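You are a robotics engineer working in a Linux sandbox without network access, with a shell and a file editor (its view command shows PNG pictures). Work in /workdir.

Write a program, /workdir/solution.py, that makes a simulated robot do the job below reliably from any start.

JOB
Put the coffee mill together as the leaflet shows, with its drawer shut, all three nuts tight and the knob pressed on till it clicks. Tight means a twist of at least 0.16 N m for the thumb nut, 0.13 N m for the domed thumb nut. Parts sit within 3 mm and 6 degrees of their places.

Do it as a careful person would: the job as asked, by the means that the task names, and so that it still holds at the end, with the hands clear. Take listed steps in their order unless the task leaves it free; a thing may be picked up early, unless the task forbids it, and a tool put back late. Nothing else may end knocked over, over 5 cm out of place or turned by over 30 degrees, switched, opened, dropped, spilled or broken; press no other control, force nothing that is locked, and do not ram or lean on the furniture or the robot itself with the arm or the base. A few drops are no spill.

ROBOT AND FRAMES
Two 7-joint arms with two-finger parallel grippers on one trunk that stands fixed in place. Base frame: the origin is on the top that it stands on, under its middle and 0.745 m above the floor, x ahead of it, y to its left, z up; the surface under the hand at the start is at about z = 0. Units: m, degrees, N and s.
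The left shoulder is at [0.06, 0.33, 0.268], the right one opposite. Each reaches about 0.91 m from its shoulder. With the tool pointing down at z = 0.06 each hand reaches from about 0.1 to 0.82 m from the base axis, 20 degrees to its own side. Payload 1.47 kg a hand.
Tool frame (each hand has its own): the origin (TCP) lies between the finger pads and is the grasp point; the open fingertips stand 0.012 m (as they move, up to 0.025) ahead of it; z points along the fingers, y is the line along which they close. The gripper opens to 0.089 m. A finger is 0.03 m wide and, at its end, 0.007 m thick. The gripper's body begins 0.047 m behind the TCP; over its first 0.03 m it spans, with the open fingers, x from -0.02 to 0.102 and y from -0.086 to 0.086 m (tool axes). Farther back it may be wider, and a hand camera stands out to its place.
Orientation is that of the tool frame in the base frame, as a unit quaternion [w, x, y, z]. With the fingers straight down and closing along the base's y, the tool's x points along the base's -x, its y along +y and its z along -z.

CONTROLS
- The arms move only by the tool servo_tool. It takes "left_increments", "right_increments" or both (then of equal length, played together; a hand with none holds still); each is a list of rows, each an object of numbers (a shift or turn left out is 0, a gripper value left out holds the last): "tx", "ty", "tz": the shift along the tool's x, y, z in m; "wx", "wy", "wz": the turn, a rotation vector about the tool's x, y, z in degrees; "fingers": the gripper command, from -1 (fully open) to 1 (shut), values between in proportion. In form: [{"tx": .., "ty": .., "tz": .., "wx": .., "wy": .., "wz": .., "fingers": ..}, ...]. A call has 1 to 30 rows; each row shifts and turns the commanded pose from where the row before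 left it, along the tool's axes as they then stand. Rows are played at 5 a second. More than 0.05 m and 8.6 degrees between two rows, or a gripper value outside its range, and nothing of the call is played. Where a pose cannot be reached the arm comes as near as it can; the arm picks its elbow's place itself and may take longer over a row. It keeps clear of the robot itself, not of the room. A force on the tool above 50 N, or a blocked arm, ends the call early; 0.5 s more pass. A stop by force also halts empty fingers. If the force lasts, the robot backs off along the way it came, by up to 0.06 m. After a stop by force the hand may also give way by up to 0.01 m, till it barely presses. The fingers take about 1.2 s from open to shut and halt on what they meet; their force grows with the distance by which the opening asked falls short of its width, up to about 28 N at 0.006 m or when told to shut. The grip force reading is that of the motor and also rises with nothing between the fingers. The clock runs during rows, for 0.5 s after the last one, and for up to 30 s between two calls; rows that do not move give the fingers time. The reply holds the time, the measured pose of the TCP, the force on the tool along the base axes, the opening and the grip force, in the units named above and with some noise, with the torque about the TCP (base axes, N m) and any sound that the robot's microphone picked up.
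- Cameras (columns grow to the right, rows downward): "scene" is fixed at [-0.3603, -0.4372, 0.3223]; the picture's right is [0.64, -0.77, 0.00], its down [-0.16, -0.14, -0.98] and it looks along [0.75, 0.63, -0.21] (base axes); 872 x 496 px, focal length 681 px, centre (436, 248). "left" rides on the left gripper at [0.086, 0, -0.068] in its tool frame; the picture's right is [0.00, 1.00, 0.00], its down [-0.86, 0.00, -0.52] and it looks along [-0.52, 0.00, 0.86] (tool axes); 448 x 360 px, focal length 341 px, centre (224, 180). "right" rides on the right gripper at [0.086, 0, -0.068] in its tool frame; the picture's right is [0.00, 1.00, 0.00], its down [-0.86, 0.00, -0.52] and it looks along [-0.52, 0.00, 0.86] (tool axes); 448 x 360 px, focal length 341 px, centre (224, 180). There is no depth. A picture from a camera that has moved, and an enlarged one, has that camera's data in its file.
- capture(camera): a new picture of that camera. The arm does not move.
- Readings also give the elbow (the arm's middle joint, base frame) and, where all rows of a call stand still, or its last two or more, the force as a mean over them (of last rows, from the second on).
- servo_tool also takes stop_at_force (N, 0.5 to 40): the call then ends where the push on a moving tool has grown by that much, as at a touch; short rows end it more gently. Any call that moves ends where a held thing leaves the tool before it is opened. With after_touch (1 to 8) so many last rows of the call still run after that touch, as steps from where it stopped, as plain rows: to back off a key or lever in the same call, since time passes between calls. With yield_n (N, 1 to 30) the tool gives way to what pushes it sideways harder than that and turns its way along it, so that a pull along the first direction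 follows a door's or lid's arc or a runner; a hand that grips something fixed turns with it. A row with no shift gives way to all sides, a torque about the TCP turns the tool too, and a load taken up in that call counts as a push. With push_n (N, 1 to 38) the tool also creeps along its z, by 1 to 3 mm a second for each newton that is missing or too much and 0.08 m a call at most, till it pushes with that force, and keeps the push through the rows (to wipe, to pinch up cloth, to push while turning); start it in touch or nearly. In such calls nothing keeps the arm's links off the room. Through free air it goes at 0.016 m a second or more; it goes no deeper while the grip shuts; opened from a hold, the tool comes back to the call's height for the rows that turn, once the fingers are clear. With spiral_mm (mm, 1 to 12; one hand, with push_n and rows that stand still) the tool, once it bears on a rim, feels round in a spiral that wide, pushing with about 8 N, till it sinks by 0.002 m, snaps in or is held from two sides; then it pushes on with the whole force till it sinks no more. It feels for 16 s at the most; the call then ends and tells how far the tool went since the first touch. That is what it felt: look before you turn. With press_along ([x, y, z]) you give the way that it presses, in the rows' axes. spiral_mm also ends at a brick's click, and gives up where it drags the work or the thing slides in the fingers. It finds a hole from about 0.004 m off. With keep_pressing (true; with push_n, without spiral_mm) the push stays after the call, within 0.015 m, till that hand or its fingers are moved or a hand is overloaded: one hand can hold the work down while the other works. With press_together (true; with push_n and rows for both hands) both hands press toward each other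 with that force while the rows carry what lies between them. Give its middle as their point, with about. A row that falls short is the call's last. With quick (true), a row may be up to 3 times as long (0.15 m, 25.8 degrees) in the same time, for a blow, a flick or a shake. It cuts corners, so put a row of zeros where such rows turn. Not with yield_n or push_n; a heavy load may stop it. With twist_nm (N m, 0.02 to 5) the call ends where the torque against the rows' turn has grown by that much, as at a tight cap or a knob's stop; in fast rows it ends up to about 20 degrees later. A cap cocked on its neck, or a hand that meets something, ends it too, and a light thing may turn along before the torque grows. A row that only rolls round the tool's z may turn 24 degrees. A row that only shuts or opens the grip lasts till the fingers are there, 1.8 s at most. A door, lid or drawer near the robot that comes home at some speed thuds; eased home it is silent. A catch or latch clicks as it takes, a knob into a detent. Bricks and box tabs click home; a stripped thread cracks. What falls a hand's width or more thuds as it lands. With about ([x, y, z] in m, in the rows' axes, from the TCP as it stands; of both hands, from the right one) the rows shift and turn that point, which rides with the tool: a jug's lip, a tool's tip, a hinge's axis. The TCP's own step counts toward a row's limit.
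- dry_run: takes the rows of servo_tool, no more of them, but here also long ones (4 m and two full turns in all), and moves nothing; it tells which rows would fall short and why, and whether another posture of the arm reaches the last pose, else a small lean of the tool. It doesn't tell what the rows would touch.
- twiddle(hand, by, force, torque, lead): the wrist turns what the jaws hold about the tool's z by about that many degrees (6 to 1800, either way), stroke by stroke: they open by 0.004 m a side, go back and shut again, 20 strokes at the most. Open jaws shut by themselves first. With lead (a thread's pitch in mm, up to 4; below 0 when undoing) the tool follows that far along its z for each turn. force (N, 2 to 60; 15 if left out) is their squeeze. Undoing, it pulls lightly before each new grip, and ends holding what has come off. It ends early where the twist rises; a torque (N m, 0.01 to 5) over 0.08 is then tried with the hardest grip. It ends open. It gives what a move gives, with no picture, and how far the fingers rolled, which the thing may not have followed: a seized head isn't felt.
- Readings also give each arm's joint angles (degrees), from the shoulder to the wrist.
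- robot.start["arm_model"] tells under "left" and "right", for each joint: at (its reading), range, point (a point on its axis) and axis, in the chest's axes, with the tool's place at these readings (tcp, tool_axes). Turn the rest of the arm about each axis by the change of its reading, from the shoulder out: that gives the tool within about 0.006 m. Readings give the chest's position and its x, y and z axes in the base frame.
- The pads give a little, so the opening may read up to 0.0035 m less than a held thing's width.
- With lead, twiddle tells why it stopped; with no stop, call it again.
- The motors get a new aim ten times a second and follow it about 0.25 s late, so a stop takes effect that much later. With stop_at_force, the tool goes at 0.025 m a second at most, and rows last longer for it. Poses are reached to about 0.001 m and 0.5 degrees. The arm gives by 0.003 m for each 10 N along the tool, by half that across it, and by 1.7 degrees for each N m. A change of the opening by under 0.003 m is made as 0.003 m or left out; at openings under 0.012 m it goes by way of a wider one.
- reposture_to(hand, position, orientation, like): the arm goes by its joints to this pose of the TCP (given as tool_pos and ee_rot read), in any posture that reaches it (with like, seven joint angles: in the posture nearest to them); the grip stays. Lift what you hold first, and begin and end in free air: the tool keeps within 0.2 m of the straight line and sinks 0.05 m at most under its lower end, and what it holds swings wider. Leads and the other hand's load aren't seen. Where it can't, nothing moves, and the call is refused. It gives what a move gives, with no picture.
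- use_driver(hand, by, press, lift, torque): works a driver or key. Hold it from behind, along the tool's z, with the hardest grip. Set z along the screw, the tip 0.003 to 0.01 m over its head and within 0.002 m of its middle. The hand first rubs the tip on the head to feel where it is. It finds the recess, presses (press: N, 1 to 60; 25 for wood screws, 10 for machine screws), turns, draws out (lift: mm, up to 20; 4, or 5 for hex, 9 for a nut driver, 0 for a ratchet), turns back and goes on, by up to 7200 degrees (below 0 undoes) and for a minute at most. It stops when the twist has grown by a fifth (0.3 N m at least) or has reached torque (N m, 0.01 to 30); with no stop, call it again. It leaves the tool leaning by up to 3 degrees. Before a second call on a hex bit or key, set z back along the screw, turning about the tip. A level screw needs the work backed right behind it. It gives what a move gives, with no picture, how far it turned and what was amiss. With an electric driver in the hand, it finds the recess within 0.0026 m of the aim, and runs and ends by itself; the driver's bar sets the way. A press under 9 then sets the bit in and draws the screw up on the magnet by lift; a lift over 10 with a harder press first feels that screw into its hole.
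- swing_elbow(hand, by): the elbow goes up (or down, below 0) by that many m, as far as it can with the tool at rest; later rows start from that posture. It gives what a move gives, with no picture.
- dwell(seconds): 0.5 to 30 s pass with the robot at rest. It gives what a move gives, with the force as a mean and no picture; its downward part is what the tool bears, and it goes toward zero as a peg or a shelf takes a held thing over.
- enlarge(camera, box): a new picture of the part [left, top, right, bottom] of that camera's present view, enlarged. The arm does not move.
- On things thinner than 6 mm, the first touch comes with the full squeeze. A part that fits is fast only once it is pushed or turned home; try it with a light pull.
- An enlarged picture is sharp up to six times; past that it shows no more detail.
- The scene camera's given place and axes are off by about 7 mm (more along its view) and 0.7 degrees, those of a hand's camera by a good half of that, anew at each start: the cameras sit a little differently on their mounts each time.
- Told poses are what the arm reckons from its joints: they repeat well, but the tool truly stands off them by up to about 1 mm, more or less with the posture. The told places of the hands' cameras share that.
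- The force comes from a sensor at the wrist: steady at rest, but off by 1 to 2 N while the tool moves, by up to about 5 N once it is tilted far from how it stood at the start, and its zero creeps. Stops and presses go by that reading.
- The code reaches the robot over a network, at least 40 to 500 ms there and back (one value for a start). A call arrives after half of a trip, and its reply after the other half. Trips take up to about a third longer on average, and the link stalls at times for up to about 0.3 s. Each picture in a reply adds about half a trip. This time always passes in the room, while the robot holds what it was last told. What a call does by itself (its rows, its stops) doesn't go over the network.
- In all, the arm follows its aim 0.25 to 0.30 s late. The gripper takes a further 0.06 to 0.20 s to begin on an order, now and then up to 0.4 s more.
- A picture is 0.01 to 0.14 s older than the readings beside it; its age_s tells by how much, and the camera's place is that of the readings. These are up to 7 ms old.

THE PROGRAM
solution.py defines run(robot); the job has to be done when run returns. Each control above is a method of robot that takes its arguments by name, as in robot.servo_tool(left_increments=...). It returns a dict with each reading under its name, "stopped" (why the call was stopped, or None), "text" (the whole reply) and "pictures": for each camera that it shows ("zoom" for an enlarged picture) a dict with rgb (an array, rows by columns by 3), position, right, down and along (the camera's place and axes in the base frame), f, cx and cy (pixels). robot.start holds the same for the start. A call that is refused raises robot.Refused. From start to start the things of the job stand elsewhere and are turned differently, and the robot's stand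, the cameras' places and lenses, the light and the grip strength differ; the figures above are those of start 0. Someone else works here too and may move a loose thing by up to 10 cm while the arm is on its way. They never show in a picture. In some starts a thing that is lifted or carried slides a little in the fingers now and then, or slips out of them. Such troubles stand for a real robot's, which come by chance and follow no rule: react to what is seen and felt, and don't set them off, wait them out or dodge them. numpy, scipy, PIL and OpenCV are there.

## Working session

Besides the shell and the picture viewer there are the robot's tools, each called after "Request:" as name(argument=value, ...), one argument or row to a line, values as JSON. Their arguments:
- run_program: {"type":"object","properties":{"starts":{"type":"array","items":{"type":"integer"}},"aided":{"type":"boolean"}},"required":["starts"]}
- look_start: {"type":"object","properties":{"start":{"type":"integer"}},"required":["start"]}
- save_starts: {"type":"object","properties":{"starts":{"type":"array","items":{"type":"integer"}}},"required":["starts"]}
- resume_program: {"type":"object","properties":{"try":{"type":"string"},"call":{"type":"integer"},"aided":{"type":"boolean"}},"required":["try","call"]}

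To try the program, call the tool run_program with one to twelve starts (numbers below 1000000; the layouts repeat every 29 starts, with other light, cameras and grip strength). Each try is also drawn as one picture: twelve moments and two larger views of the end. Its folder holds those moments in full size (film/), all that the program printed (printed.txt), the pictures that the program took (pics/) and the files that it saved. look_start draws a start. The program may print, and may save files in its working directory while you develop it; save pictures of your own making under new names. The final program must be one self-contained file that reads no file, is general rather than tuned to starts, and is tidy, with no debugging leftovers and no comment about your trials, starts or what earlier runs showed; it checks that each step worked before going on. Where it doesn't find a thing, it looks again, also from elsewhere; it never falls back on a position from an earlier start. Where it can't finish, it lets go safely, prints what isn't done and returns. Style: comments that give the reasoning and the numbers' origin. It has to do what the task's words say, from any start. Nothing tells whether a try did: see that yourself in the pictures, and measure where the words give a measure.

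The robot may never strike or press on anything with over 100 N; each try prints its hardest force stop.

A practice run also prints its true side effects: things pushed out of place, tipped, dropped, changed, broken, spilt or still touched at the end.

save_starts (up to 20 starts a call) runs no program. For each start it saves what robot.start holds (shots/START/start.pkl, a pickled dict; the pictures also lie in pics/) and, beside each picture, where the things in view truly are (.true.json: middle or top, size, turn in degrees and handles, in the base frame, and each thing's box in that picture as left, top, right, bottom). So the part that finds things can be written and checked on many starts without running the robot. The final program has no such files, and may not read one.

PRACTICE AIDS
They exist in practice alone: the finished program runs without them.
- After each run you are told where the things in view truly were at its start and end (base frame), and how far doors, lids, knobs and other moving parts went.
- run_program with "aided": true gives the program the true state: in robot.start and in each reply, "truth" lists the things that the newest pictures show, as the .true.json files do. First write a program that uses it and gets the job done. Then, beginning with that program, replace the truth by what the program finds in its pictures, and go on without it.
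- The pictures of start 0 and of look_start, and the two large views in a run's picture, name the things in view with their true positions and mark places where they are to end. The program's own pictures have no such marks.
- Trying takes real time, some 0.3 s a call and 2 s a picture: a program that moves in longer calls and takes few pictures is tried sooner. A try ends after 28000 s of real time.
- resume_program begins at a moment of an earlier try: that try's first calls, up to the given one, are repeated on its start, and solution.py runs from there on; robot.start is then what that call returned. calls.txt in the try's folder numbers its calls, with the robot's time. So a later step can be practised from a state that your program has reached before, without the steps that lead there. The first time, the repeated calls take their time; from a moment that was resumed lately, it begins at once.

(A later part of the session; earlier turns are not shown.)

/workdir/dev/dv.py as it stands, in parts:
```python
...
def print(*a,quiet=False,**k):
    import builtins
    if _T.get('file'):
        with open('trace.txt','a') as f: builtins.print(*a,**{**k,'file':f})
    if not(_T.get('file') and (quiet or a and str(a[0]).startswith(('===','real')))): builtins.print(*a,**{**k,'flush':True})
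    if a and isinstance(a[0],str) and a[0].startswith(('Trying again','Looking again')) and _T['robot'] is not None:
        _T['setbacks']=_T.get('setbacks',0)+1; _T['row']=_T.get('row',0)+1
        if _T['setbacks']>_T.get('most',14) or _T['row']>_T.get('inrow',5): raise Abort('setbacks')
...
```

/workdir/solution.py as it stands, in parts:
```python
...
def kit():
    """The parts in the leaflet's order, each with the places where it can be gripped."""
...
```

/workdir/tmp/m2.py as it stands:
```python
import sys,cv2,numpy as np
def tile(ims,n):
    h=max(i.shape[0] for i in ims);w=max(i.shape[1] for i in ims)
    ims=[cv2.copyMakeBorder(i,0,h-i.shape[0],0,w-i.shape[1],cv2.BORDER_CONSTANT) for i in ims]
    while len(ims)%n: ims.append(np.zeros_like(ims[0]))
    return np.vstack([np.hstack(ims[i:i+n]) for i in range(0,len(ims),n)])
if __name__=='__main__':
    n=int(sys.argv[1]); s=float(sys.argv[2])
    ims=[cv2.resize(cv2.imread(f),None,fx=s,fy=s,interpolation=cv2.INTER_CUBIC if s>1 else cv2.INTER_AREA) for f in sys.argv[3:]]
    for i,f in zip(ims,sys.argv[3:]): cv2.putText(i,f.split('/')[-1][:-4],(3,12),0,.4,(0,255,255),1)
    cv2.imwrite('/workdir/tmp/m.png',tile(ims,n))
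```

```bash
cd /workdir && cat dev/build.py && sed -n 60,236p src/a_geom.py
```

```text
"""concatenates src into one file, without dev hooks"""
import glob,ast,sys,re
out=[]
for f in sorted(glob.glob('/workdir/src/*.py')):
    s=open(f).read(); lines=s.split('\n'); drop=set()
    for node in ast.walk(ast.parse(s)):
        if isinstance(node,ast.Expr) and isinstance(node.value,ast.Call) and getattr(node.value.func,'id','') in('trace','checkpoint'):
            drop|=set(range(node.lineno-1,node.end_lineno))
    out.append('\n'.join(l for i,l in enumerate(lines) if i not in drop).strip('\n'))
s='\n\n\n'.join(out)+'\n'; ast.parse(s)
open(sys.argv[1] if len(sys.argv)>1 else '/workdir/solution.py','w').write(s); print(len(s.split('\n')),'lines')

def angle(a, b):
    return float(np.degrees(np.arccos(np.clip(unit(a) @ unit(b), -1, 1))))


def heading(v):
    return float(np.degrees(np.arctan2(v[1], v[0])))


def wrap(degrees, period=360.0):
    return (degrees + period / 2) % period - period / 2


def spun(pose, about, by):
    """The pose turned by the rotation vector `by` (base axes) round the point `about`."""
    return shift(about) @ turn(by) @ shift(-np.asarray(about)) @ pose


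def swing(a, b):
    """The rotation vector of the shortest turn from direction a to direction b."""
    axis = np.cross(a, b)
    return (unit(axis) if norm(axis) > 1e-6 else unit(np.cross(a, [0.6, 0.8, 0.1]))) * angle(a, b)


def likeliest(found):
    """Of several pairs of a belief and a pose, the one with the highest belief."""
    return max(found, key=lambda pair: pair[0])


def lattice(step, *spans):
    """Shifts on a grid; each span is (from, to) along x, y and z."""
    return np.stack(np.meshgrid(*(np.arange(a, b + 0.01, step) for a, b in spans)), -1).reshape(-1, 3)


# ---------------------------------------------------------------------------------------------
# Shapes: turned and extruded pieces.  A shape knows its edges (for finding it in pictures) and
# the distance from any point to it (for what hides what, and for keeping clear).
# ---------------------------------------------------------------------------------------------
def polygon_distance(corners, u, v):
    """Signed distance from the points (u, v) to a polygon, below 0 inside."""
    square, inside = np.full(u.shape, np.inf), np.zeros(u.shape, bool)
    for a, b in zip(corners, np.roll(corners, -1, 0)):
        (du, dv), pu, pv = b - a, u - a[0], v - a[1]
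        t = np.clip((pu * du + pv * dv) / (du * du + dv * dv), 0, 1)
        square = np.minimum(square, (pu - t * du) ** 2 + (pv - t * dv) ** 2)
        if dv:
            inside ^= ((a[1] > v) != (b[1] > v)) & (pu < pv * du / dv)
    return np.where(inside, -1, 1) * np.sqrt(square)


class Piece:
    """A polygon that is turned round z (given as r, z) or drawn out along z (given as x, y)."""

    def __init__(self, corners, heights=None, at=np.eye(4), hole=False, stuff=""):
        corners = np.array(corners, float)
        u, v = corners.T
        self.corners = corners if u @ np.roll(v, -1) > v @ np.roll(u, -1) else corners[::-1]
        self.heights, self.at, self.hole, self.stuff = heights, at, hole, stuff

    def distance(self, points):
        x, y, z = apply(inv(self.at), points).T
        if self.heights is None:
            # The side that lies on the axis is no surface, so it is moved out of the way.
            corners = self.corners - np.outer(self.corners[:, 0] == 0, [50, 0])
            return polygon_distance(corners, np.hypot(x, y), z)
        across = polygon_distance(self.corners, x, y)
        along = np.maximum(self.heights[0] - z, z - self.heights[1])
        outside = np.hypot(np.maximum(across, 0), np.maximum(along, 0))
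        return outside + np.minimum(np.maximum(across, along), 0)

    def lines(self):
        """The mesh's lines, each as: start, end and the normals of the two faces that meet there."""
        a, b = self.corners, np.roll(self.corners, -1, 0)
        out = unit((b - a)[:, ::-1] * [1, -1])
        lines = []
        for p, q, n, before in zip(a, b, out, np.roll(out, 1, 0)):
            if self.heights is not None:
                low, high = self.heights
                side = [*n, 0]
                lines += [([*p, low], [*q, low], side, -Z), ([*p, high], [*q, high], side, Z),
                          ([*p, low], [*p, high], side, [*before, 0])]
                continue
            step = np.pi / 24
            for t in np.arange(48) * step:
                def at(rz, dt):
                    return [rz[0] * np.cos(t + dt * step), rz[0] * np.sin(t + dt * step), rz[1]]
                if p[0] > 0:
                    lines.append((at(p, 0), at(p, 1), at(n, 0.5), at(before, 0.5)))
                if abs(n[0]) > 0.05 and p[0] + q[0] > 0:
                    lines.append((at(p, 0), at(q, 0), at(n, 0.5), at(n, -0.5)))
        lines = np.array(lines, float) @ self.at[:3, :3].T
        lines[:, :2] += self.at[:3, 3]
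        lines[:, 2:] *= -1 if self.hole else 1
        return lines


def lathe(*profile, **more):
    return Piece(profile, **more)


def rod(radius, low, high, **more):
    return lathe((0, low), (radius, low), (radius, high), (0, high), **more)


def box(x0, x1, y0, y1, z0, z1, **more):
    return Piece([(x0, y0), (x1, y0), (x1, y1), (x0, y1)], (z0, z1), **more)


class Shape:
    MARGIN = 8.0

    def __init__(self, *pieces, cell=0.5, period=360):
        """`period` is the turn round z after which it looks the same again, or 0 for a round shape."""
        self.pieces, self.cell, self.period = pieces, cell, period
        lines = np.concatenate([piece.lines() for piece in pieces])
        length = norm(lines[:, 1] - lines[:, 0], axis=1)
        count = np.ceil(length / (2.5 * cell)).astype(int)
        share = np.concatenate([(np.arange(n) + 0.5) / n for n in count])[:, None]
        start, end, first, second = np.repeat(lines, count, 0).transpose(1, 0, 2)
        points = start + share * (end - start)
        outward = unit(first + second)
        # Lines that are buried in another piece, or where two pieces lie flush, are no edges.
        keep = (self.exact(points + 0.3 * outward) > 0.05) & (np.abs(self.exact(points)) < 0.25)
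        keep &= np.minimum(self.exact(points + 0.3 * first), self.exact(points + 0.3 * second)) > -0.25
        self.points, self.along, self.outward = points[keep], unit(end - start)[keep], outward[keep]
        self.first, self.second = first[keep], second[keep]
        self.length = np.repeat(length / count, count)[keep]
        self.crease = (self.first * self.second).sum(1) < 0.8
        self.low, self.high = self.points.min(0), self.points.max(0)
        self.middle, self.radius = (self.low + self.high) / 2, norm(self.high - self.low) / 2
        self.field = None
        self.skin, self.facing, self.stuff = self.surface(max(2.5, 3 * cell))

    def surface(self, spacing):
        """Evenly spread points on the faces, with their normals and what they are made of."""
        axes = [np.linspace(a, b, int((b - a) / spacing) + 2) for a, b in zip(self.low - 0.1, self.high + 0.1)]
        points = np.stack(np.meshgrid(*axes), -1).reshape(-1, 3)
        points = points[np.abs(self.exact(points)) < 0.55 * spacing]
        points = np.random.default_rng(0).permutation(points)  # so that any part of the list is a fair sample
        for _ in range(2):
            d = self.exact(points)
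            normals = unit(np.stack([self.exact(points + 0.05 * e) - d for e in (X, Y, Z)], 1))
            points = points - d[:, None] * normals
        solid = [piece for piece in self.pieces if not piece.hole]
        nearest = np.argmin([piece.distance(points) for piece in solid], axis=0)
        return points, normals, np.array([piece.stuff for piece in solid])[nearest]

    def exact(self, points):
        distance = np.full(len(points), np.inf)
        for piece in self.pieces:
            d = piece.distance(points)
            distance = np.maximum(distance, -d) if piece.hole else np.minimum(distance, d)
        return distance

    def distance(self, points):
        """As exact(), but read from a table that is made at the first use."""
        origin = self.low - self.MARGIN
        if self.field is None:
            xs, ys, zs = (np.arange(a, b + self.MARGIN, self.cell) for a, b in zip(origin, self.high))
            plane = np.stack(np.meshgrid(0, ys, zs, indexing="ij"), -1).reshape(-1, 3)
            slices = [self.exact(plane + x * X).astype(np.float32) for x in xs]
            self.field = np.reshape(slices, (len(xs), len(ys), len(zs)))
        index = np.rint((points - origin) / self.cell).astype(int)
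        held = np.clip(index, 0, np.array(self.field.shape) - 1)
        beyond = np.sqrt(((index - held) ** 2).sum(-1)) * self.cell
        return self.field[held[..., 0], held[..., 1], held[..., 2]] + beyond

    def hides(self, points, eye):
        """Which points (in the shape's frame) are hidden from the eye by this shape."""
        ray = unit(eye - points)
        nearest = ((self.middle - points) * ray).sum(1)
        todo = np.flatnonzero(norm(points + nearest[:, None] * ray - self.middle, axis=1) < self.radius)
        depth = np.maximum(nearest - self.radius, self.cell)
        hidden = np.zeros(len(points), bool)
        while len(todo):
            d = self.distance(points[todo] + depth[todo, None] * ray[todo])
            hidden[todo] = d < -0.3 * self.cell
```

```bash
cd /workdir && cat src/c_vision.py
```

```text
# ---------------------------------------------------------------------------------------------
# Pictures, and fitting a shape's edges to them.
# ---------------------------------------------------------------------------------------------
# Log colour (brightness, red less green, green less blue) as measured against the table's wood,
# which takes out the light and the camera's cast: the mean, then the spread.  Glare draws every
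# colour toward grey, hence the paler entries; shade deepens the case's brown.
COLOURS = (("wood", (-0.2, 0.0, 0.0), (0.5, 0.04, 0.06)),
           ("grey", (-0.2, -0.19, -0.27), (0.8, 0.06, 0.08)), ("grey", (-0.4, -0.08, -0.15), (0.4, 0.04, 0.05)),
           ("brown", (-0.55, 0.19, 0.0), (0.45, 0.06, 0.1)), ("brown", (-0.15, 0.05, -0.15), (0.3, 0.06, 0.05)),
           ("brown", (-1.45, 0.33, 0.3), (0.3, 0.08, 0.1)),
           ("brass", (-0.3, 0.04, 0.48), (0.5, 0.08, 0.16)),
           ("copper", (-0.6, 0.34, 0.22), (0.4, 0.08, 0.08)),
           ("red", (-0.5, 0.58, -0.17), (0.5, 0.18, 0.09)),
           ("ebony", (-1.2, 0.07, -0.08), (0.25, 0.08, 0.08)))
STUFFS = list(dict.fromkeys(name for name, _, _ in COLOURS))


def log_colour(rgb):
    r, g, b = cv2.split(np.log(cv2.GaussianBlur(rgb.astype(np.float32), (0, 0), 1.0) + 10))
    return np.dstack([(r + g + b) / 3, r - g, g - b])


def wood_colour(pictures):
    """Most of what the survey shows is wood, apart from the fingers in the lowest third."""
    return np.median(np.concatenate([log_colour(p.rgb)[:220:4, ::4].reshape(-1, 3) for p in pictures]), axis=0)


def told_pose(told):
    pose = shift(np.array(told["position"]) * 1000.0)
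    pose[:3, :3] = Rotation.from_matrix(np.column_stack([told["right"], told["down"], told["along"]])).as_matrix()
    return pose


class Picture:
    FAINT = 0.02  # the least step in log colour per pixel that counts as an edge, above the grain

    def __init__(self, told, tool, mount, blockers=(), wood=None):
        self.rgb, self.f, self.wood = told["rgb"], float(told["f"]), wood
        self.centre = np.array([told["cx"], told["cy"]], float) - 0.5
        self.size = np.array(self.rgb.shape[1::-1])
        self.told, self.tool, self.blockers = told_pose(told), tool, list(blockers)
        self.set_mount(mount)
        self.fields = {}

    def set_mount(self, mount):
        """`mount` is where the camera truly sits, in the frame of its told place."""
        self.pose = self.told @ mount
        self.eye = self.pose[:3, 3]

    def project(self, points):
        p = (np.asarray(points, float) - self.eye) @ self.pose[:3, :3]
        return p[..., :2] * (self.f / np.maximum(p[..., 2:], 1.0)) + self.centre

    def scale(self, point):
        """Pixels per mm at that point."""
        return self.f / max((point - self.eye) @ self.pose[:3, 2], 1.0)

    def hidden(self, points, blockers=()):
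        hidden = np.zeros(len(points), bool)
        for shape, pose in (*self.blockers, *blockers):
            back, index = inv(pose), np.flatnonzero(~hidden)
            hidden[index] = shape.hides(apply(back, points[index]), apply(back, self.eye))
        return hidden

    def shows(self, points, blockers=()):
        pixels = self.project(points)
        seen = ((pixels > 2) & (pixels < self.size - 3)).all(1)
        seen[seen] = ~self.hidden(points[seen], blockers)
        return seen

    def edge_field(self):
        """Squared colour gradient as two channels with the angle doubled, so that its sign drops out.

        Logarithms make it independent of the light; hue steps count extra because shadows have none.
        """
        if "edge" not in self.fields:
            r, g, b = cv2.split(np.log(self.rgb.astype(np.float32) + 14))
            total = 0
            for channel, blur in (((r + g + b) / 3, 0.8), (1.6 * (r - g), 1.2), (1.2 * (g - b), 1.2)):
                smooth = cv2.GaussianBlur(channel, (0, 0), blur)
                du, dv = (cv2.Scharr(smooth, -1, *order, scale=1 / 32) for order in ((1, 0), (0, 1)))
                total = total + np.dstack([du * du - dv * dv, 2 * du * dv])
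            self.fields["edge"] = total
        return self.fields["edge"]

    def stuff_at(self, points):
        """For each point, how likely its pixel shows each of the STUFFS."""
        if "stuff" not in self.fields:
            colour = log_colour(self.rgb) - self.wood
            # Each picture has its own exposure, so brightness is taken against the wood in it.
            wooden = np.abs(colour[..., 1:]).max(-1) < 0.07
            colour[..., 0] -= np.median(colour[wooden, 0]) if wooden.mean() > 0.05 else 0
            odds = np.zeros(colour.shape[:2] + (len(STUFFS),), np.float32)
            for name, mean, spread in COLOURS:
                off = (colour - np.float32(mean)) / np.float32(spread)
                odds[..., STUFFS.index(name)] += np.exp(-0.5 * (off * off).sum(-1))
            self.fields["stuff"] = np.uint8(255 * odds / (odds.sum(-1, keepdims=True) + 0.003))
        u, v = np.clip(np.rint(self.project(points)), 0, self.size - 1).astype(int).T
        return self.fields["stuff"][v, u] / 255

    def edge_maps(self, spread):
        """For eight directions, how clear an edge lies within `spread` pixels, less the clutter round it."""
        if spread not in self.fields:
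            field, maps = self.edge_field(), []
            disc = cv2.getStructuringElement(cv2.MORPH_ELLIPSE, (2 * spread - 1,) * 2)
            for t in np.arange(8) * np.pi / 4:
                along = np.maximum(field @ np.float32([np.cos(t), np.sin(t)]), 0)
                clear = along / (np.hypot(*cv2.split(field)) + self.FAINT ** 2)
                near = cv2.GaussianBlur(cv2.dilate(clear ** 2, disc), (0, 0), 0.5 * spread)
                maps.append(100 * (near - 0.7 * cv2.blur(near, (10 * spread + 1,) * 2)))
            self.fields[spread] = np.int8(maps)
        return self.fields[spread]


def sample(image, pixels):
    pixels = np.asarray(pixels, np.float32)
    flat = np.clip(pixels.reshape(-1, pixels.shape[-2], 2), -9, 9999)
    values = cv2.remap(image, flat, None, cv2.INTER_LINEAR)
    return values.reshape(pixels.shape[:-1] + image.shape[2:])


def outline(shape, pose, picture, most, blockers=()):
    """A shape's edge points that the picture shows: in space, as pixels, and the edges' normals."""
    index = shape.edges(apply(inv(pose), picture.eye), most)
    points = apply(pose, shape.points[index])
    seen = picture.shows(points + 0.5 * shape.outward[index] @ pose[:3, :3].T, blockers)
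    points, along = points[seen], shape.along[index[seen]] @ pose[:3, :3].T
    pixels = picture.project(points)
    return points, pixels, unit(picture.project(points + 0.1 * along) - pixels)[:, ::-1] * [1, -1]


def match(shape, pose, picture, reach, most=400, blockers=()):
    """Looks across each of the shape's edges for an edge in the picture, up to `reach` mm away.

    Gives the points, the direction in space in which each was sought, how far off the picture's
    edge lies (mm) and how clear it is (0 to 1).
    """
    points, pixels, normal = outline(shape, pose, picture, most, blockers)
    if len(points) < 5:
        return np.zeros((0, 3)), np.zeros((0, 3)), np.zeros(0), np.zeros(0)
    scale = picture.f / ((points - picture.eye) @ picture.pose[:3, 2])
    span = max(reach * np.median(scale), 2.5)
    steps = np.arange(-np.ceil(span) - 1, np.ceil(span) + 1.1, 0.5)
    line = pixels[:, None] + steps[:, None] * normal[:, None]
    side = normal[:, None, ::-1] * [1.5, -1.5]
    field = sum(sample(picture.edge_field(), line + k * side) for k in (-1, 0, 1)) / 3
    u, v = normal.T[:, :, None]
    strength = np.sqrt(np.maximum(field[..., 0] * (u * u - v * v) + field[..., 1] * 2 * u * v, 0))
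    before, here, after = strength[:, :-2], strength[:, 1:-1], strength[:, 2:]
    clear = here ** 2 / (here ** 2 + picture.FAINT ** 2) * ((here >= before) & (here > after))
    merit = clear * here ** 0.3 * np.exp(-(steps[1:-1] / span) ** 2)
    best = np.arange(len(points)), merit.argmax(1)
    bend = np.minimum(before[best] - 2 * here[best] + after[best], -1e-9)
    offset = steps[1:-1][best[1]] + 0.25 * np.clip((before[best] - after[best]) / bend, -2, 2)
    axes = picture.pose[:3, :3]
    slant = ((pixels - picture.centre) * normal).sum(1) / picture.f
    return points, normal @ axes[:, :2].T - np.outer(slant, axes[:, 2]), offset / scale, clear[best]


def solve(rows, offsets, weights, prior, pull, tolerance):
    """Least squares in which offsets well beyond `tolerance` lose their say."""
    step = np.zeros(rows.shape[1])
    for k in (2.0, 1.4, 1.0, 1.0):
        w = weights / (1 + ((offsets - rows @ step) / (k * tolerance)) ** 2) ** 2
        step = np.linalg.solve(rows.T @ (rows * w[:, None]) + prior, rows.T @ (w * offsets) + pull)
    return step


def motion_rows(points, directions, about):
    """How far each point moves along its direction per mm of shift and per degree of turn."""
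    return np.hstack([directions, np.radians(np.cross(points - about, directions))])


def fit(shape, pose, pictures, reaches=(3, 2, 1.2, 0.8, 0.6), slack=None, blockers=(), axes=np.eye(3)):
    """Moves the shape till its edges lie on the pictures' edges.

    `slack` says how far (mm and degrees, in `axes`) it may be expected to lie from the given pose.
    """
    first = pose
    scaled = np.kron(np.eye(2), axes) / np.array(slack or (10, 10, 10, 20, 20, 20), float)
    prior = scaled @ scaled.T
    for reach in reaches:
        middle = apply(pose, shape.middle)
        found = [match(shape, pose, p, reach, 300, blockers) for p in pictures]
        points, directions, offsets, clear = map(np.concatenate, zip(*found))
        if len(points) < 10:
            break
        back = np.r_[apply(first, shape.middle) - middle, rotvec(first @ inv(pose))]
        # Neighbouring points err alike, so each counts as a measurement good to twice the reach.
        step = solve(motion_rows(points, directions, middle), offsets, clear / (2 * reach) ** 2,
                     prior, prior @ back, 0.4 * reach)
        pose = shift(step[:3]) @ spun(pose, middle, step[3:])
    return pose


def agreement(shape, pose, pictures, blockers=(), within=0.4):
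    """The share of the shape's edges that the pictures bear out."""
    marks = []
    for picture in pictures:
        _, _, offsets, clear = match(shape, pose, picture, 1.5 * within, 300, blockers)
        limit = max(within, 1.0 / picture.scale(apply(pose, shape.middle)))
        marks.append(clear * np.exp(-0.5 * (offsets / limit) ** 2))
    marks = np.concatenate(marks)
    return float(marks.sum() / max(len(marks), 30))


def scan(shape, pose, shifts, pictures, within, blockers=(), most=60):
    """For each shift of the pose, how well the pictures have edges within so many mm of the shape's."""
    total, count = np.zeros(len(shifts)), np.zeros(len(shifts))
    for picture in pictures:
        index = shape.edges(apply(inv(pose), picture.eye), most)
        points = apply(pose, shape.points[index])
        free = ~picture.hidden(points, blockers)
        points, along = points[free], shape.along[index[free]] @ pose[:3, :3].T
        du, dv = (picture.project(points + 0.1 * along) - picture.project(points)).T
        layer = np.rint(np.arctan2(du, -dv) / (np.pi / 8)).astype(np.int32) % 8
        axes, (width, height) = picture.pose[:3, :3], picture.size
        x, y, z = np.float32((points - picture.eye) @ axes).T[:, None] + np.float32(shifts @ axes).T[:, :, None]
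        scale = np.float32(picture.f) / np.maximum(z, 1)
        u, v = (np.int32(w * scale + np.float32(c + 0.5)) for w, c in zip((x, y), picture.centre))
        inside = (u > 1) & (u < width - 2) & (v > 1) & (v < height - 2)
        depth = max(norm(apply(pose, shape.middle) - picture.eye), 1.0)
        maps = picture.edge_maps(max(1, int(round(within * picture.f / depth))))
        total += (maps.take((layer * height + v) * width + u, mode="clip") * inside).sum(1)
        count += inside.sum(1)
    # The half view added below keeps a pose from winning by a few points at a picture's border.
    return total / 100 / (count + most / 2)


def rough_mount(tips):
    """Where a hand's camera sits to a millimetre or two, from pictures of its fingers (pose, picture)."""
    mount = np.eye(4)
    for step, span in ((1.5, 15), (0.7, 3)):
        shifts = lattice(step, *[(-span, span)] * 3)
        merit = 0
        for pose, picture in tips:
            picture.set_mount(mount)
            merit += scan(TIP, pose, -shifts @ picture.pose[:3, :3].T, [picture], 0.7 * step)
        mount = mount @ shift(shifts[merit.argmax()])
    return mount


def calibrate(mount, case, of_case, tips):
    """Refines the mount: views of the case from all round pin down its axes, the fingers its place."""
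    # The case stands flat on the table; the mount is off by some 4 mm and 0.4 degrees.
    prior = np.diag(1 / np.array([10, 10, 0.05, 0.05, 0.05, 5, 6, 6, 6, 0.5, 0.5, 0.5]) ** 2)
    first = case = shift(*case[:2, 3]) @ turn(Z, heading(case[:, 0]))
    for reach in (6, 4, 3, 2, 1.5, 1.2, 1, 0.8):
        rows, offsets, weights = [], [], []
        middle = apply(case, CASE.middle)
        for shape, pose, picture in [(CASE, case, p) for p in of_case] + [(TIP, *tip) for tip in tips]:
            picture.set_mount(mount)
            axes = picture.pose[:3, :3]
            points, directions, offset, clear = match(shape, pose, picture, min(reach, 6 if shape is CASE else 1), 500)
            rows.append(np.hstack([motion_rows(points, directions, middle) * (shape is CASE),
                                   -motion_rows((points - picture.eye) @ axes, directions @ axes, 0)]))
            offsets.append(offset)
            weights.append(clear / (2 * reach) ** 2)
        back = np.r_[apply(first, CASE.middle) - middle, rotvec(first @ inv(case)), -mount[:3, 3], -rotvec(mount)]
        step = solve(*map(np.concatenate, (rows, offsets, weights)), prior, prior @ back, 0.4 * reach)
        case = shift(step[:3]) @ spun(case, middle, step[3:6])
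        mount = mount @ shift(step[6:9]) @ turn(step[9:])
    for picture in of_case:
        picture.set_mount(mount)
    return case, mount


def colour_match(shape, pose, pictures, blockers=()):
    """The share of the shape's faces that the pictures show in the right colour.  Wood proves nothing."""
    index = np.flatnonzero(shape.stuff != "wood")[:400]
    normals = shape.facing[index] @ pose[:3, :3].T
    points = apply(pose, shape.skin[index]) + shape.cell * normals
    stuff = np.array([STUFFS.index(name) for name in shape.stuff[index]])
    right = total = 0.0
    for picture in pictures:
        weight = np.maximum((unit(picture.eye - points) * normals).sum(1), 0)
        weight *= picture.shows(points, [(shape, pose), *blockers])
        odds = picture.stuff_at(points)
        odds[:, STUFFS.index("ebony")] += odds[:, STUFFS.index("brown")]  # in a warm light it looks like the case
        right += weight @ odds[np.arange(len(points)), stuff]
        total += weight.sum()
    return right / max(total, 1.0)
```

```bash
cd /workdir && cp solution.py tmp/solution_v2.py && cp -r src tmp/src_v2 && python3 -c "
import importlib.util,sys
s=importlib.util.spec_from_file_location('s','solution.py'); m=importlib.util.module_from_spec(s); s.loader.exec_module(m); print(len(m.kit()))"; rm -rf __pycache__; df -h /workdir | tail -1
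```

```text
13
/dev/vda        252G  4.5G   77G   6% /
```

Request:
run_program(
  starts=[144,200,406,610],
)

```text
start 144: the program ran to its end; ended at 2537 s after 1431 calls; force stops 0; side effects: none; picture: runs/040_start144/film.png
truly, at the start (base frame, m): mill case middle [0.288, 0.095, 0.071], turned -94.0 degrees; grounds drawer middle [0.236, 0.347, 0.03], turned 41.0 degrees; burr spindle middle [0.473, 0.249, 0.066], turned -177.0 degrees; copper hopper middle [0.425, 0.365, 0.031], turned -90.0 degrees; bridge bar middle [0.38, -0.13, 0.022], turned -90.0 degrees; half lid middle [0.467, -0.002, 0.021], turned 47.0 degrees; half lid middle [0.504, -0.22, 0.02], turned 14.0 degrees; notched wheel middle [0.332, -0.069, 0.016], turned -50.0 degrees; mill crank middle [0.308, -0.163, 0.022], turned -90.0 degrees; thumb nut middle [0.25, -0.013, 0.017], turned 99.0 degrees; thumb nut middle [0.384, -0.259, 0.011], turned 120.0 degrees; crank knob middle [0.22, -0.17, 0.024], turned -55.0 degrees; domed thumb nut middle [0.265, -0.153, 0.02], turned -90.0 degrees; crank board middle [0.35, -0.13, 0.009], turned -90.0 degrees; hopper board middle [0.35, 0.31, 0.013], turned -90.0 degrees; yellow t-shirt middle [0.443, -0.379, 0.032], its own corners (two of the hem, then the upper outer ends) [[0.364, -0.383, 0.001], [0.436, -0.375, 0.001], [0.492, -0.477, 0.001], [0.388, -0.302, 0.001]], the middle of its top edge [0.527, -0.401, 0.005], 20% lying open
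truly, at the end (base frame, m): mill case middle [0.288, 0.095, 0.071], turned -94.0 degrees; grounds drawer middle [0.267, 0.097, 0.032], turned -94.0 degrees; copper hopper middle [0.296, 0.093, 0.101], turned -151.0 degrees; bridge bar middle [0.296, 0.094, 0.126], turned -95.0 degrees; half lid middle [0.325, 0.091, 0.129], turned -95.0 degrees; half lid middle [0.266, 0.096, 0.129], turned 85.0 degrees; notched wheel middle [0.296, 0.094, 0.136], turned -8.0 degrees; mill crank middle [0.293, 0.055, 0.154], turned -94.0 degrees; thumb nut middle [0.292, 0.039, 0.137], turned 123.0 degrees; thumb nut middle [0.3, 0.149, 0.137], turned -123.0 degrees; crank knob middle [0.29, 0.013, 0.172], turned 77.0 degrees; domed thumb nut middle [0.296, 0.093, 0.165], turned 123.0 degrees; yellow t-shirt middle [0.443, -0.379, 0.032], its own corners (two of the hem, then the upper outer ends) [[0.364, -0.383, 0.001], [0.436, -0.375, 0.001], [0.492, -0.477, 0.001], [0.388, -0.302, 0.001]], the middle of its top edge [0.527, -0.401, 0.005], 20% lying open; red-checked towel middle [0.47, 0.536, 0.026], its own corners [[0.455, 0.516, 0.001], [0.573, 0.499, 0.007], [0.446, 0.493, 0.049], [0.338, 0.504, 0.009]], 16% lying open; hopper board middle [0.35, 0.31, 0.013], turned -90.0 degrees; mill leaflet middle [0.63, 0.23, 0.133], turned -89.0 degrees
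Trying again, as the drawer has slid too far in the fingers.
Trying again, as the hopper has slid in the fingers.
The mill is put together.

start 200: the program ran to its end; ended at 946 s after 649 calls; force stops 0; side effects: none; picture: runs/040_start200/film.png
truly, at the start (base frame, m): mill case middle [0.318, 0.095, 0.071], turned -90.0 degrees; grounds drawer middle [0.257, 0.442, 0.027], turned 90.0 degrees; burr spindle middle [0.482, 0.173, 0.015], turned -146.0 degrees; burr ring middle [0.312, 0.219, 0.024], turned -169.0 degrees; copper hopper middle [0.474, 0.37, 0.031], turned -1.0 degrees; bridge bar middle [0.38, -0.13, 0.022], turned -90.0 degrees; half lid middle [0.458, -0.072, 0.024], turned -159.0 degrees; half lid middle [0.514, -0.216, 0.014], turned 86.0 degrees; notched wheel middle [0.329, -0.049, 0.016], turned -77.0 degrees; mill crank middle [0.308, -0.163, 0.022], turned -90.0 degrees; thumb nut middle [0.245, -0.04, 0.017], turned -90.0 degrees; thumb nut middle [0.307, -0.26, 0.009], turned -72.0 degrees; crank knob middle [0.223, -0.173, 0.024], turned -31.0 degrees; domed thumb nut middle [0.382, -0.238, 0.02], turned 146.0 degrees; crank board middle [0.35, -0.13, 0.009], turned -90.0 degrees; yellow t-shirt middle [0.443, -0.378, 0.032], its own corners (two of the hem, then the upper outer ends) [[0.364, -0.383, 0.001], [0.436, -0.375, 0.001], [0.492, -0.477, 0.001], [0.388, -0.302, 0.001]], the middle of its top edge [0.527, -0.401, 0.005], 20% lying open
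truly, at the end (base frame, m): mill case middle [0.318, 0.095, 0.071], turned -90.0 degrees; grounds drawer middle [0.221, 0.093, 0.031], turned -87.0 degrees; burr spindle middle [0.482, 0.173, 0.015], turned -146.0 degrees; burr ring middle [0.312, 0.219, 0.024], turned -169.0 degrees; copper hopper middle [0.474, 0.37, 0.031], turned -1.0 degrees; bridge bar middle [0.38, -0.13, 0.022], turned -90.0 degrees; half lid middle [0.458, -0.072, 0.024], turned -159.0 degrees; half lid middle [0.514, -0.216, 0.014], turned 86.0 degrees; notched wheel middle [0.329, -0.049, 0.016], turned -77.0 degrees; mill crank middle [0.308, -0.163, 0.022], turned -90.0 degrees; thumb nut middle [0.245, -0.04, 0.017], turned -90.0 degrees; thumb nut middle [0.307, -0.26, 0.009], turned -72.0 degrees; crank knob middle [0.223, -0.173, 0.024], turned -31.0 degrees; domed thumb nut middle [0.382, -0.238, 0.02], turned 146.0 degrees; yellow t-shirt middle [0.443, -0.378, 0.032], its own corners (two of the hem, then the upper outer ends) [[0.364, -0.383, 0.001], [0.436, -0.375, 0.001], [0.492, -0.477, 0.001], [0.388, -0.302, 0.001]], the middle of its top edge [0.527, -0.401, 0.005], 20% lying open; red-checked towel middle [0.47, 0.536, 0.026], its own corners [[0.455, 0.516, 0.001], [0.572, 0.499, 0.007], [0.446, 0.493, 0.049], [0.338, 0.504, 0.009]], 16% lying open
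Trying again, as the drawer slipped out of the fingers.
Trying again, as a hand met something on its way down.
Trying again, as a hand met something on its way down.
Trying again, as a hand met something on its way down.
Trying again, as a hand met something on its way down.
Trying again, as a hand met something on its way down.
Trying again, as a hand met something on its way down.
Trying again, as a hand met something on its way down.
Trying again, as a hand met something on its way down.
Trying again, as a hand met something on its way down.
Trying again, as a hand met something on its way down.
Trying again, as a hand met something on its way down.
Trying again, as a hand met something on its way down.
Trying again, as a hand met something on its way down.
Trying again, as a hand met something on its way down.
Trying again, as a hand met something on its way down.
Trying again, as a hand met something on its way down.
Trying again, as a hand met something on its way down.
Trying again, as a hand met something on its way down.
Trying again, as a hand met something on its way down.
Not fitted: drawer, spindle, burr ring, hopper, bridge bar, thumb nut, thumb nut, half lid, half lid, notched wheel, crank, domed nut, knob.

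start 406: the program ran to its end; ended at 2590 s after 1642 calls; force stops 0; side effects: none; picture: runs/040_start406/film.png
truly, at the start (base frame, m): mill case middle [0.367, 0.184, 0.071], turned -86.0 degrees; grounds drawer middle [0.23, 0.475, 0.03], turned -90.0 degrees; burr spindle middle [0.438, 0.304, 0.015], turned 90.0 degrees; burr ring middle [0.242, 0.396, 0.024], turned -96.0 degrees; copper hopper middle [0.414, 0.484, 0.031], turned -173.0 degrees; bridge bar middle [0.33, -0.03, 0.022], turned -90.0 degrees; half lid middle [0.431, 0.031, 0.024], turned 70.0 degrees; half lid middle [0.181, 0.014, 0.024], turned 6.0 degrees; notched wheel middle [0.28, 0.065, 0.016], turned 70.0 degrees; mill crank middle [0.261, -0.15, 0.018], turned 91.0 degrees; thumb nut middle [0.2, 0.077, 0.017], turned 135.0 degrees; thumb nut middle [0.273, -0.006, 0.017], turned -167.0 degrees; crank knob middle [0.203, -0.165, 0.015], turned -54.0 degrees; domed thumb nut middle [0.146, -0.049, 0.01], turned -166.0 degrees; mill leaflet middle [0.58, 0.31, 0.133], turned -90.0 degrees; hopper board middle [0.3, 0.41, 0.013], turned -90.0 degrees
truly, at the end (base frame, m): mill case middle [0.367, 0.184, 0.071], turned -86.0 degrees; grounds drawer middle [0.345, 0.183, 0.032], turned -86.0 degrees; burr spindle middle [0.375, 0.185, 0.109], turned -7.0 degrees; burr ring middle [0.374, 0.185, 0.08], turned 15.0 degrees; copper hopper middle [0.374, 0.186, 0.102], turned -92.0 degrees; bridge bar middle [0.374, 0.185, 0.127], turned -87.0 degrees; half lid middle [0.345, 0.184, 0.129], turned 93.0 degrees; half lid middle [0.404, 0.186, 0.129], turned -88.0 degrees; notched wheel middle [0.375, 0.185, 0.136], turned -161.0 degrees; mill crank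 middle [0.378, 0.147, 0.154], turned -86.0 degrees; thumb nut middle [0.371, 0.24, 0.136], turned -60.0 degrees; thumb nut middle [0.379, 0.13, 0.139], turned 82.0 degrees; crank knob middle [0.381, 0.105, 0.173], turned 85.0 degrees; domed thumb nut middle [0.375, 0.185, 0.165], turned 68.0 degrees; hopper board middle [0.3, 0.41, 0.013], turned -90.0 degrees; yellow t-shirt middle [0.393, -0.278, 0.032], its own corners (two of the hem, then the upper outer ends) [[0.314, -0.283, 0.001], [0.386, -0.275, 0.001], [0.442, -0.377, 0.001], [0.338, -0.202, 0.001]], the middle of its top edge [0.477, -0.301, 0.005], 20% lying open
Trying again, as the burr ring doesn't go on.
Trying again, as the burr ring doesn't go on.
Trying again, as the burr ring has slid too far in the fingers.
Trying again, as the hopper slipped out of the fingers.
The mill is put together.

start 610: the program ran to its end; ended at 2238 s after 1366 calls; force stops 0; side effects: none; picture: runs/040_start610/film.png
truly, at the start (base frame, m): mill case middle [0.29, 0.04, 0.071], turned -90.0 degrees; burr spindle middle [0.377, 0.16, 0.066], turned 42.0 degrees; burr ring middle [0.275, 0.222, 0.024], turned 46.0 degrees; copper hopper middle [0.389, 0.339, 0.031], turned -79.0 degrees; bridge bar middle [0.33, -0.18, 0.022], turned -90.0 degrees; half lid middle [0.401, -0.118, 0.024], turned -90.0 degrees; half lid middle [0.446, -0.222, 0.021], turned 141.0 degrees; notched wheel middle [0.283, -0.07, 0.016], turned 73.0 degrees; mill crank middle [0.258, -0.213, 0.022], turned -90.0 degrees; thumb nut middle [0.195, -0.09, 0.017], turned -90.0 degrees; thumb nut middle [0.157, -0.168, 0.011], turned 57.0 degrees; crank knob middle [0.183, -0.249, 0.024], turned 178.0 degrees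; domed thumb nut middle [0.297, -0.299, 0.02], turned -25.0 degrees; mill leaflet middle [0.57, 0.117, 0.133], turned -86.0 degrees; crank board middle [0.3, -0.18, 0.009], turned -90.0 degrees; yellow t-shirt middle [0.393, -0.428, 0.032], its own corners (two of the hem, then the upper outer ends) [[0.314, -0.433, 0.001], [0.386, -0.425, 0.001], [0.442, -0.527, 0.001], [0.338, -0.352, 0.001]], the middle of its top edge [0.477, -0.451, 0.005], 20% lying open
truly, at the end (base frame, m): mill case middle [0.29, 0.04, 0.071], turned -90.0 degrees; grounds drawer middle [0.269, 0.039, 0.032], turned -90.0 degrees; burr spindle middle [0.298, 0.04, 0.109], turned -9.0 degrees; burr ring middle [0.298, 0.04, 0.08], turned 33.0 degrees; copper hopper middle [0.298, 0.04, 0.101], turned -51.0 degrees; bridge bar middle [0.298, 0.041, 0.126], turned -90.0 degrees; half lid middle [0.327, 0.041, 0.129], turned -89.0 degrees; half lid middle [0.269, 0.04, 0.129], turned 90.0 degrees; notched wheel middle [0.298, 0.041, 0.136], turned -61.0 degrees; mill crank middle [0.299, 0.002, 0.154], turned -89.0 degrees; thumb nut middle [0.298, -0.015, 0.137], turned 97.0 degrees; thumb nut middle [0.298, 0.095, 0.137], turned -62.0 degrees; crank knob middle [0.3, -0.04, 0.172], turned -86.0 degrees; domed thumb nut middle [0.298, 0.04, 0.165], turned 9.0 degrees; yellow t-shirt middle [0.393, -0.428, 0.032], its own corners (two of the hem, then the upper outer ends) [[0.314, -0.433, 0.001], [0.386, -0.425, 0.001], [0.442, -0.527, 0.001], [0.338, -0.352, 0.001]], the middle of its top edge [0.477, -0.451, 0.005], 20% lying open; red-checked towel middle [0.42, 0.486, 0.026], its own corners [[0.405, 0.466, 0.001], [0.522, 0.449, 0.007], [0.396, 0.443, 0.049], [0.288, 0.454, 0.009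]], 16% lying open
truly, parts that move: door lever turns from 0 (shut) to 40 (open) degrees: -0 at the start, -0 to -0 on the way, -0 at the end
Trying again, as the half lid has slid in the fingers.
The mill is put together.
```

```bash
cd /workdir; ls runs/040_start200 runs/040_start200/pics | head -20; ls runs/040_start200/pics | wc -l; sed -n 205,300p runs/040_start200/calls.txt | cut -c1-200
```

```text
runs/040_start200:
calls.txt
film
film.png
pics
printed.txt
solution.py

runs/040_start200/pics:
000_left.json
000_left.png
000_right.json
000_right.png
000_scene.json
000_scene.png
004_right.json
004_right.png
006_right.json
006_right.png
009_right.json
370
205 269.9 s dry_run
206 272.4 s servo_tool
207 275.2 s reposture_to
208 275.2 s dry_run
209 276.8 s servo_tool
210 280.6 s servo_tool
211 280.6 s enlarge
212 280.8 s dry_run
213 282.0 s servo_tool
214 282.0 s enlarge
215 282.1 s enlarge
216 283.6 s servo_tool
217 283.6 s enlarge
218 283.7 s enlarge
219 284.9 s servo_tool
220 285.0 s dry_run
221 286.8 s servo_tool
222 289.3 s reposture_to
223 292.2 s reposture_to
224 292.2 s capture
225 294.6 s reposture_to
226 294.6 s capture
227 297.4 s reposture_to
228 297.4 s capture
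229 305.1 s reposture_to
230 307.8 s reposture_to
231 307.8 s dry_run
232 309.0 s servo_tool
233 309.0 s enlarge
234 311.1 s reposture_to
235 311.2 s enlarge
236 313.6 s dry_run
237 315.0 s servo_tool
238 318.5 s reposture_to
239 321.3 s reposture_to
240 321.4 s dry_run
241 322.8 s servo_tool
242 326.0 s servo_tool
243 327.2 s servo_tool
244 327.2 s enlarge
245 328.6 s servo_tool
246 328.7 s enlarge
247 330.3 s servo_tool
248 330.4 s enlarge
249 330.5 s dry_run
250 332.1 s servo_tool
251 333.6 s servo_tool
252 336.0 s servo_tool
253 337.2 s servo_tool
254 338.4 s servo_tool
255 339.5 s servo_tool
256 340.7 s servo_tool
257 342.6 s servo_tool
258 343.4 s servo_tool
259 343.5 s enlarge
260 345.1 s servo_tool
261 345.2 s dry_run
262 346.6 s servo_tool
263 346.7 s enlarge
264 346.8 s dry_run
265 348.0 s servo_tool
266 348.1 s enlarge
267 348.2 s enlarge
268 349.7 s servo_tool
269 349.8 s enlarge
270 349.9 s enlarge
271 351.1 s servo_tool
272 351.2 s enlarge
273 351.3 s enlarge
274 351.4 s dry_run
275 352.9 s servo_tool
276 353.7 s dry_run
277 353.9 s dry_run
278 355.5 s servo_tool
279 359.4 s reposture_to
280 359.4 s dry_run
281 361.9 s servo_tool
282 362.0 s enlarge
283 362.1 s enlarge
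284 362.2 s enlarge
285 362.8 s dry_run
286 362.9 s dry_run
287 364.4 s servo_tool
288 366.6 s reposture_to
289 366.8 s enlarge
290 366.9 s enlarge
291 367.0 s enlarge
292 367.1 s dry_run
293 367.2 s dry_run
294 367.3 s dry_run
295 367.4 s dry_run
296 369.4 s servo_tool
297 372.3 s reposture_to
298 372.4 s dry_run
299 373.8 s servo_tool
300 374.9 s enlarge
```

View /workdir/runs/040_start200/film.png

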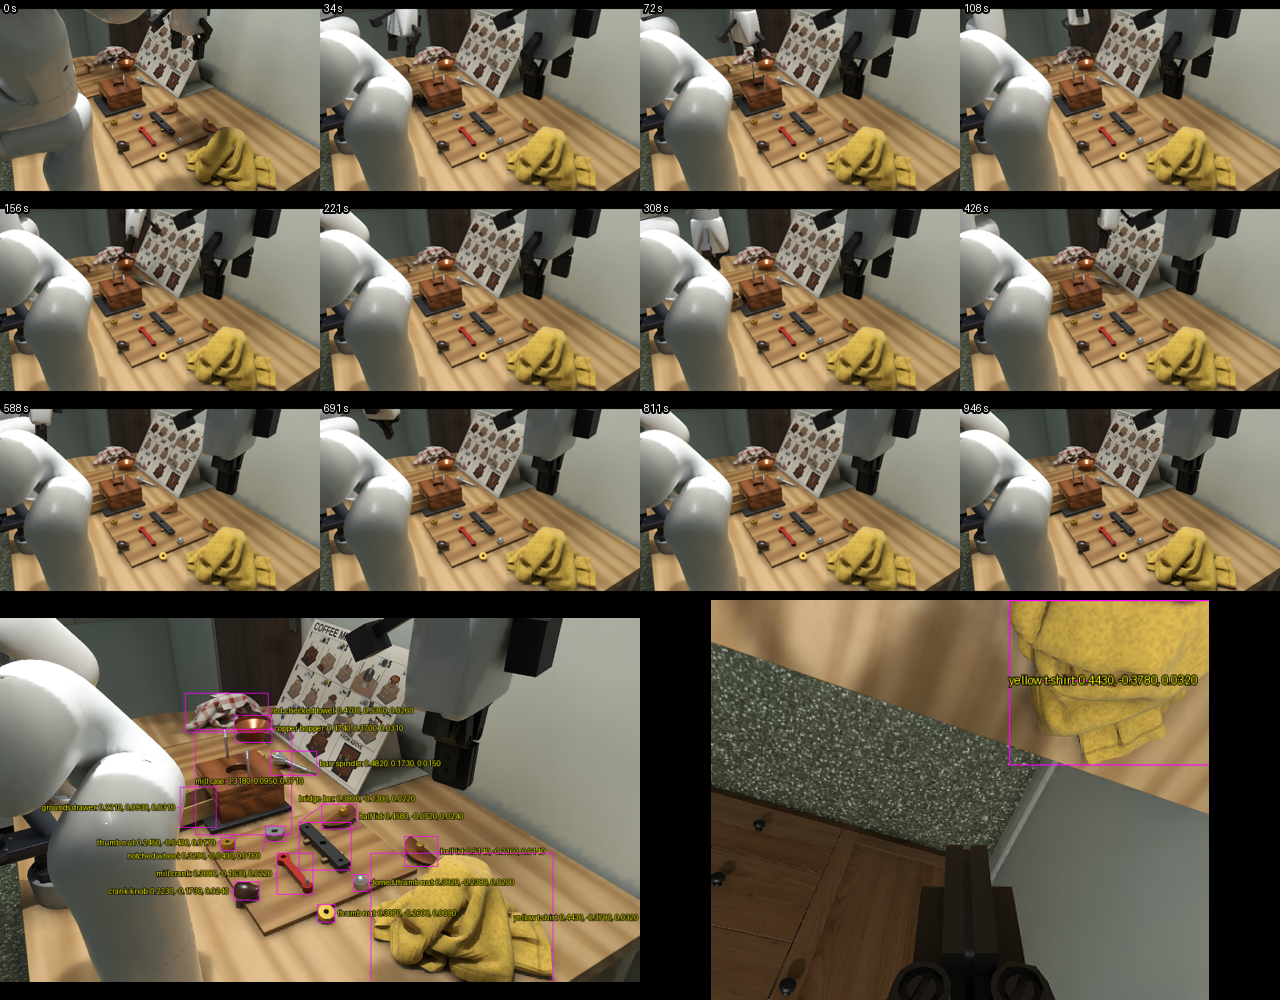

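```bash
cd /workdir && sed -n 300,372p runs/040_start200/calls.txt | awk '{printf "%s:%s:%s  ", $1,$2,$4}'; echo; ls runs/040_start200/pics | grep png | tr '\n' ' '; cat runs/040_start200/pics/004_right.json
```

```text
300:374.9:enlarge  301:375.3:dry_run  302:376.4:servo_tool  303:378.0:servo_tool  304:379.2:servo_tool  305:380.4:servo_tool  306:381.6:servo_tool  307:384.2:servo_tool  308:385.4:servo_tool  309:386.6:servo_tool  310:387.8:servo_tool  311:390.5:servo_tool  312:391.6:servo_tool  313:392.8:servo_tool  314:394.6:servo_tool  315:396.6:servo_tool  316:396.8:dry_run  317:398.1:servo_tool  318:402.9:reposture_to  319:402.9:dry_run  320:406.1:servo_tool  321:408.3:servo_tool  322:413.4:reposture_to  323:416.1:reposture_to  324:416.1:capture  325:418.6:reposture_to  326:418.6:capture  327:421.4:reposture_to  328:421.4:capture  329:423.9:reposture_to  330:423.9:enlarge  331:426.0:reposture_to  332:426.1:enlarge  333:431.1:reposture_to  334:431.8:servo_tool  335:434.6:reposture_to  336:434.7:dry_run  337:436.1:servo_tool  338:440.9:servo_tool  339:443.1:servo_tool  340:443.1:dry_run  341:445.8:reposture_to  342:449.3:reposture_to  343:449.4:capture  344:451.8:reposture_to  345:451.8:capture  346:454.6:reposture_to  347:454.6:capture  348:456.4:reposture_to  349:456.5:enlarge  350:458.6:reposture_to  351:458.6:enlarge  352:463.7:reposture_to  353:464.5:servo_tool  354:470.1:reposture_to  355:470.2:dry_run  356:471.6:servo_tool  357:476.3:servo_tool  358:478.5:servo_tool  359:484.1:reposture_to  360:486.9:reposture_to  361:486.9:capture  362:489.3:reposture_to  363:489.4:capture  364:492.1:reposture_to  365:492.2:capture  366:494.6:reposture_to  367:494.7:enlarge  368:496.8:reposture_to  369:496.9:enlarge  370:501.9:reposture_to  371:502.7:servo_tool  372:507.1:reposture_to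  
000_left.png 000_right.png 000_scene.png 004_right.png 006_right.png 009_right.png 012_right.png 014_right.png 016_right.png 019_right.png 021_right.png 025_left.png 027_left.png 029_left.png 032_left.png 034_left.png 036_left.png 038_left.png 041_left.png 044_zoom.png 045_zoom.png 048_zoom.png 053_zoom.png 054_zoom.png 058_zoom.png 062_zoom.png 064_zoom.png 066_zoom.png 069_zoom.png 073_zoom.png 075_zoom.png 077_zoom.png 080_zoom.png 085_zoom.png 087_zoom.png 094_zoom.png 096_zoom.png 105_zoom.png 107_zoom.png 111_zoom.png 113_zoom.png 120_zoom.png 122_zoom.png 126_zoom.png 128_zoom.png 136_zoom.png 138_zoom.png 146_zoom.png 149_zoom.png 151_zoom.png 153_zoom.png 161_zoom.png 164_zoom.png 172_zoom.png 174_zoom.png 180_zoom.png 183_zoom.png 189_zoom.png 191_zoom.png 195_zoom.png 197_zoom.png 204_zoom.png 206_zoom.png 215_zoom.png 217_zoom.png 219_zoom.png 231_zoom.png 243_zoom.png 246_zoom.png 247_zoom.png 249_zoom.png 250_zoom.png 257_right.png 259_right.png 261_right.png 267_zoom.png 269_zoom.png 279_zoom.png 281_zoom.png 283_zoom.png 295_zoom.png 299_zoom.png 302_zoom.png 303_zoom.png 305_zoom.png 306_zoom.png 308_zoom.png 309_zoom.png 319_zoom.png 320_zoom.png 321_zoom.png 326_zoom.png 327_zoom.png 328_zoom.png 337_zoom.png 363_left.png 365_left.png 367_left.png 369_zoom.png 372_zoom.png 384_left.png 386_left.png 388_left.png 390_zoom.png 392_zoom.png 403_left.png 405_left.png 407_left.png 409_zoom.png 411_zoom.png 422_left.png 424_left.png 427_left.png 429_zoom.png 431_zoom.png 442_left.png 445_left.png 447_left.png 449_zoom.png 451_zoom.png 460_left.png 462_left.png 471_left.png 473_zoom.png 475_zoom.png 484_left.png 486_left.png 488_left.png 490_zoom.png 492_zoom.png 502_left.png 504_left.png 506_left.png 508_zoom.png 510_zoom.png 517_left.png 520_left.png 522_left.png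 524_zoom.png 526_zoom.png 537_left.png 539_left.png 542_left.png 544_zoom.png 546_zoom.png 556_left.png 558_left.png 560_left.png 562_zoom.png 565_zoom.png 574_left.png 582_left.png 584_left.png 586_zoom.png 588_zoom.png 598_left.png 600_left.png 602_left.png 604_zoom.png 606_zoom.png 615_left.png 617_left.png 619_left.png 621_zoom.png 623_zoom.png 634_left.png 636_left.png 638_left.png 640_zoom.png 642_zoom.png 650_left.png 653_left.png 655_left.png 657_zoom.png 659_zoom.png 668_left.png 670_left.png 672_left.png 674_zoom.png 676_zoom.png 687_left.png 689_left.png 691_left.png 693_zoom.png 695_zoom.png {"position": [0.4217, -0.2865, 0.3284], "right": [0.9453, 0.3262, 0.0009], "down": [0.3149, -0.9134, 0.258], "along": [0.0849, -0.2436, -0.9662], "f": 341.2, "cx": 224.0, "cy": 180.0, "age_s": 0.101}
```

```bash
cd /workdir && P=runs/040_start200/pics; python3 tmp/m2.py 4 0.8 $P/295_zoom.png $P/299_zoom.png $P/302_zoom.png $P/305_zoom.png $P/319_zoom.png $P/320_zoom.png $P/326_zoom.png $P/327_zoom.png $P/337_zoom.png $P/363_left.png $P/365_left.png $P/369_zoom.png
```

```text
(no output)
```

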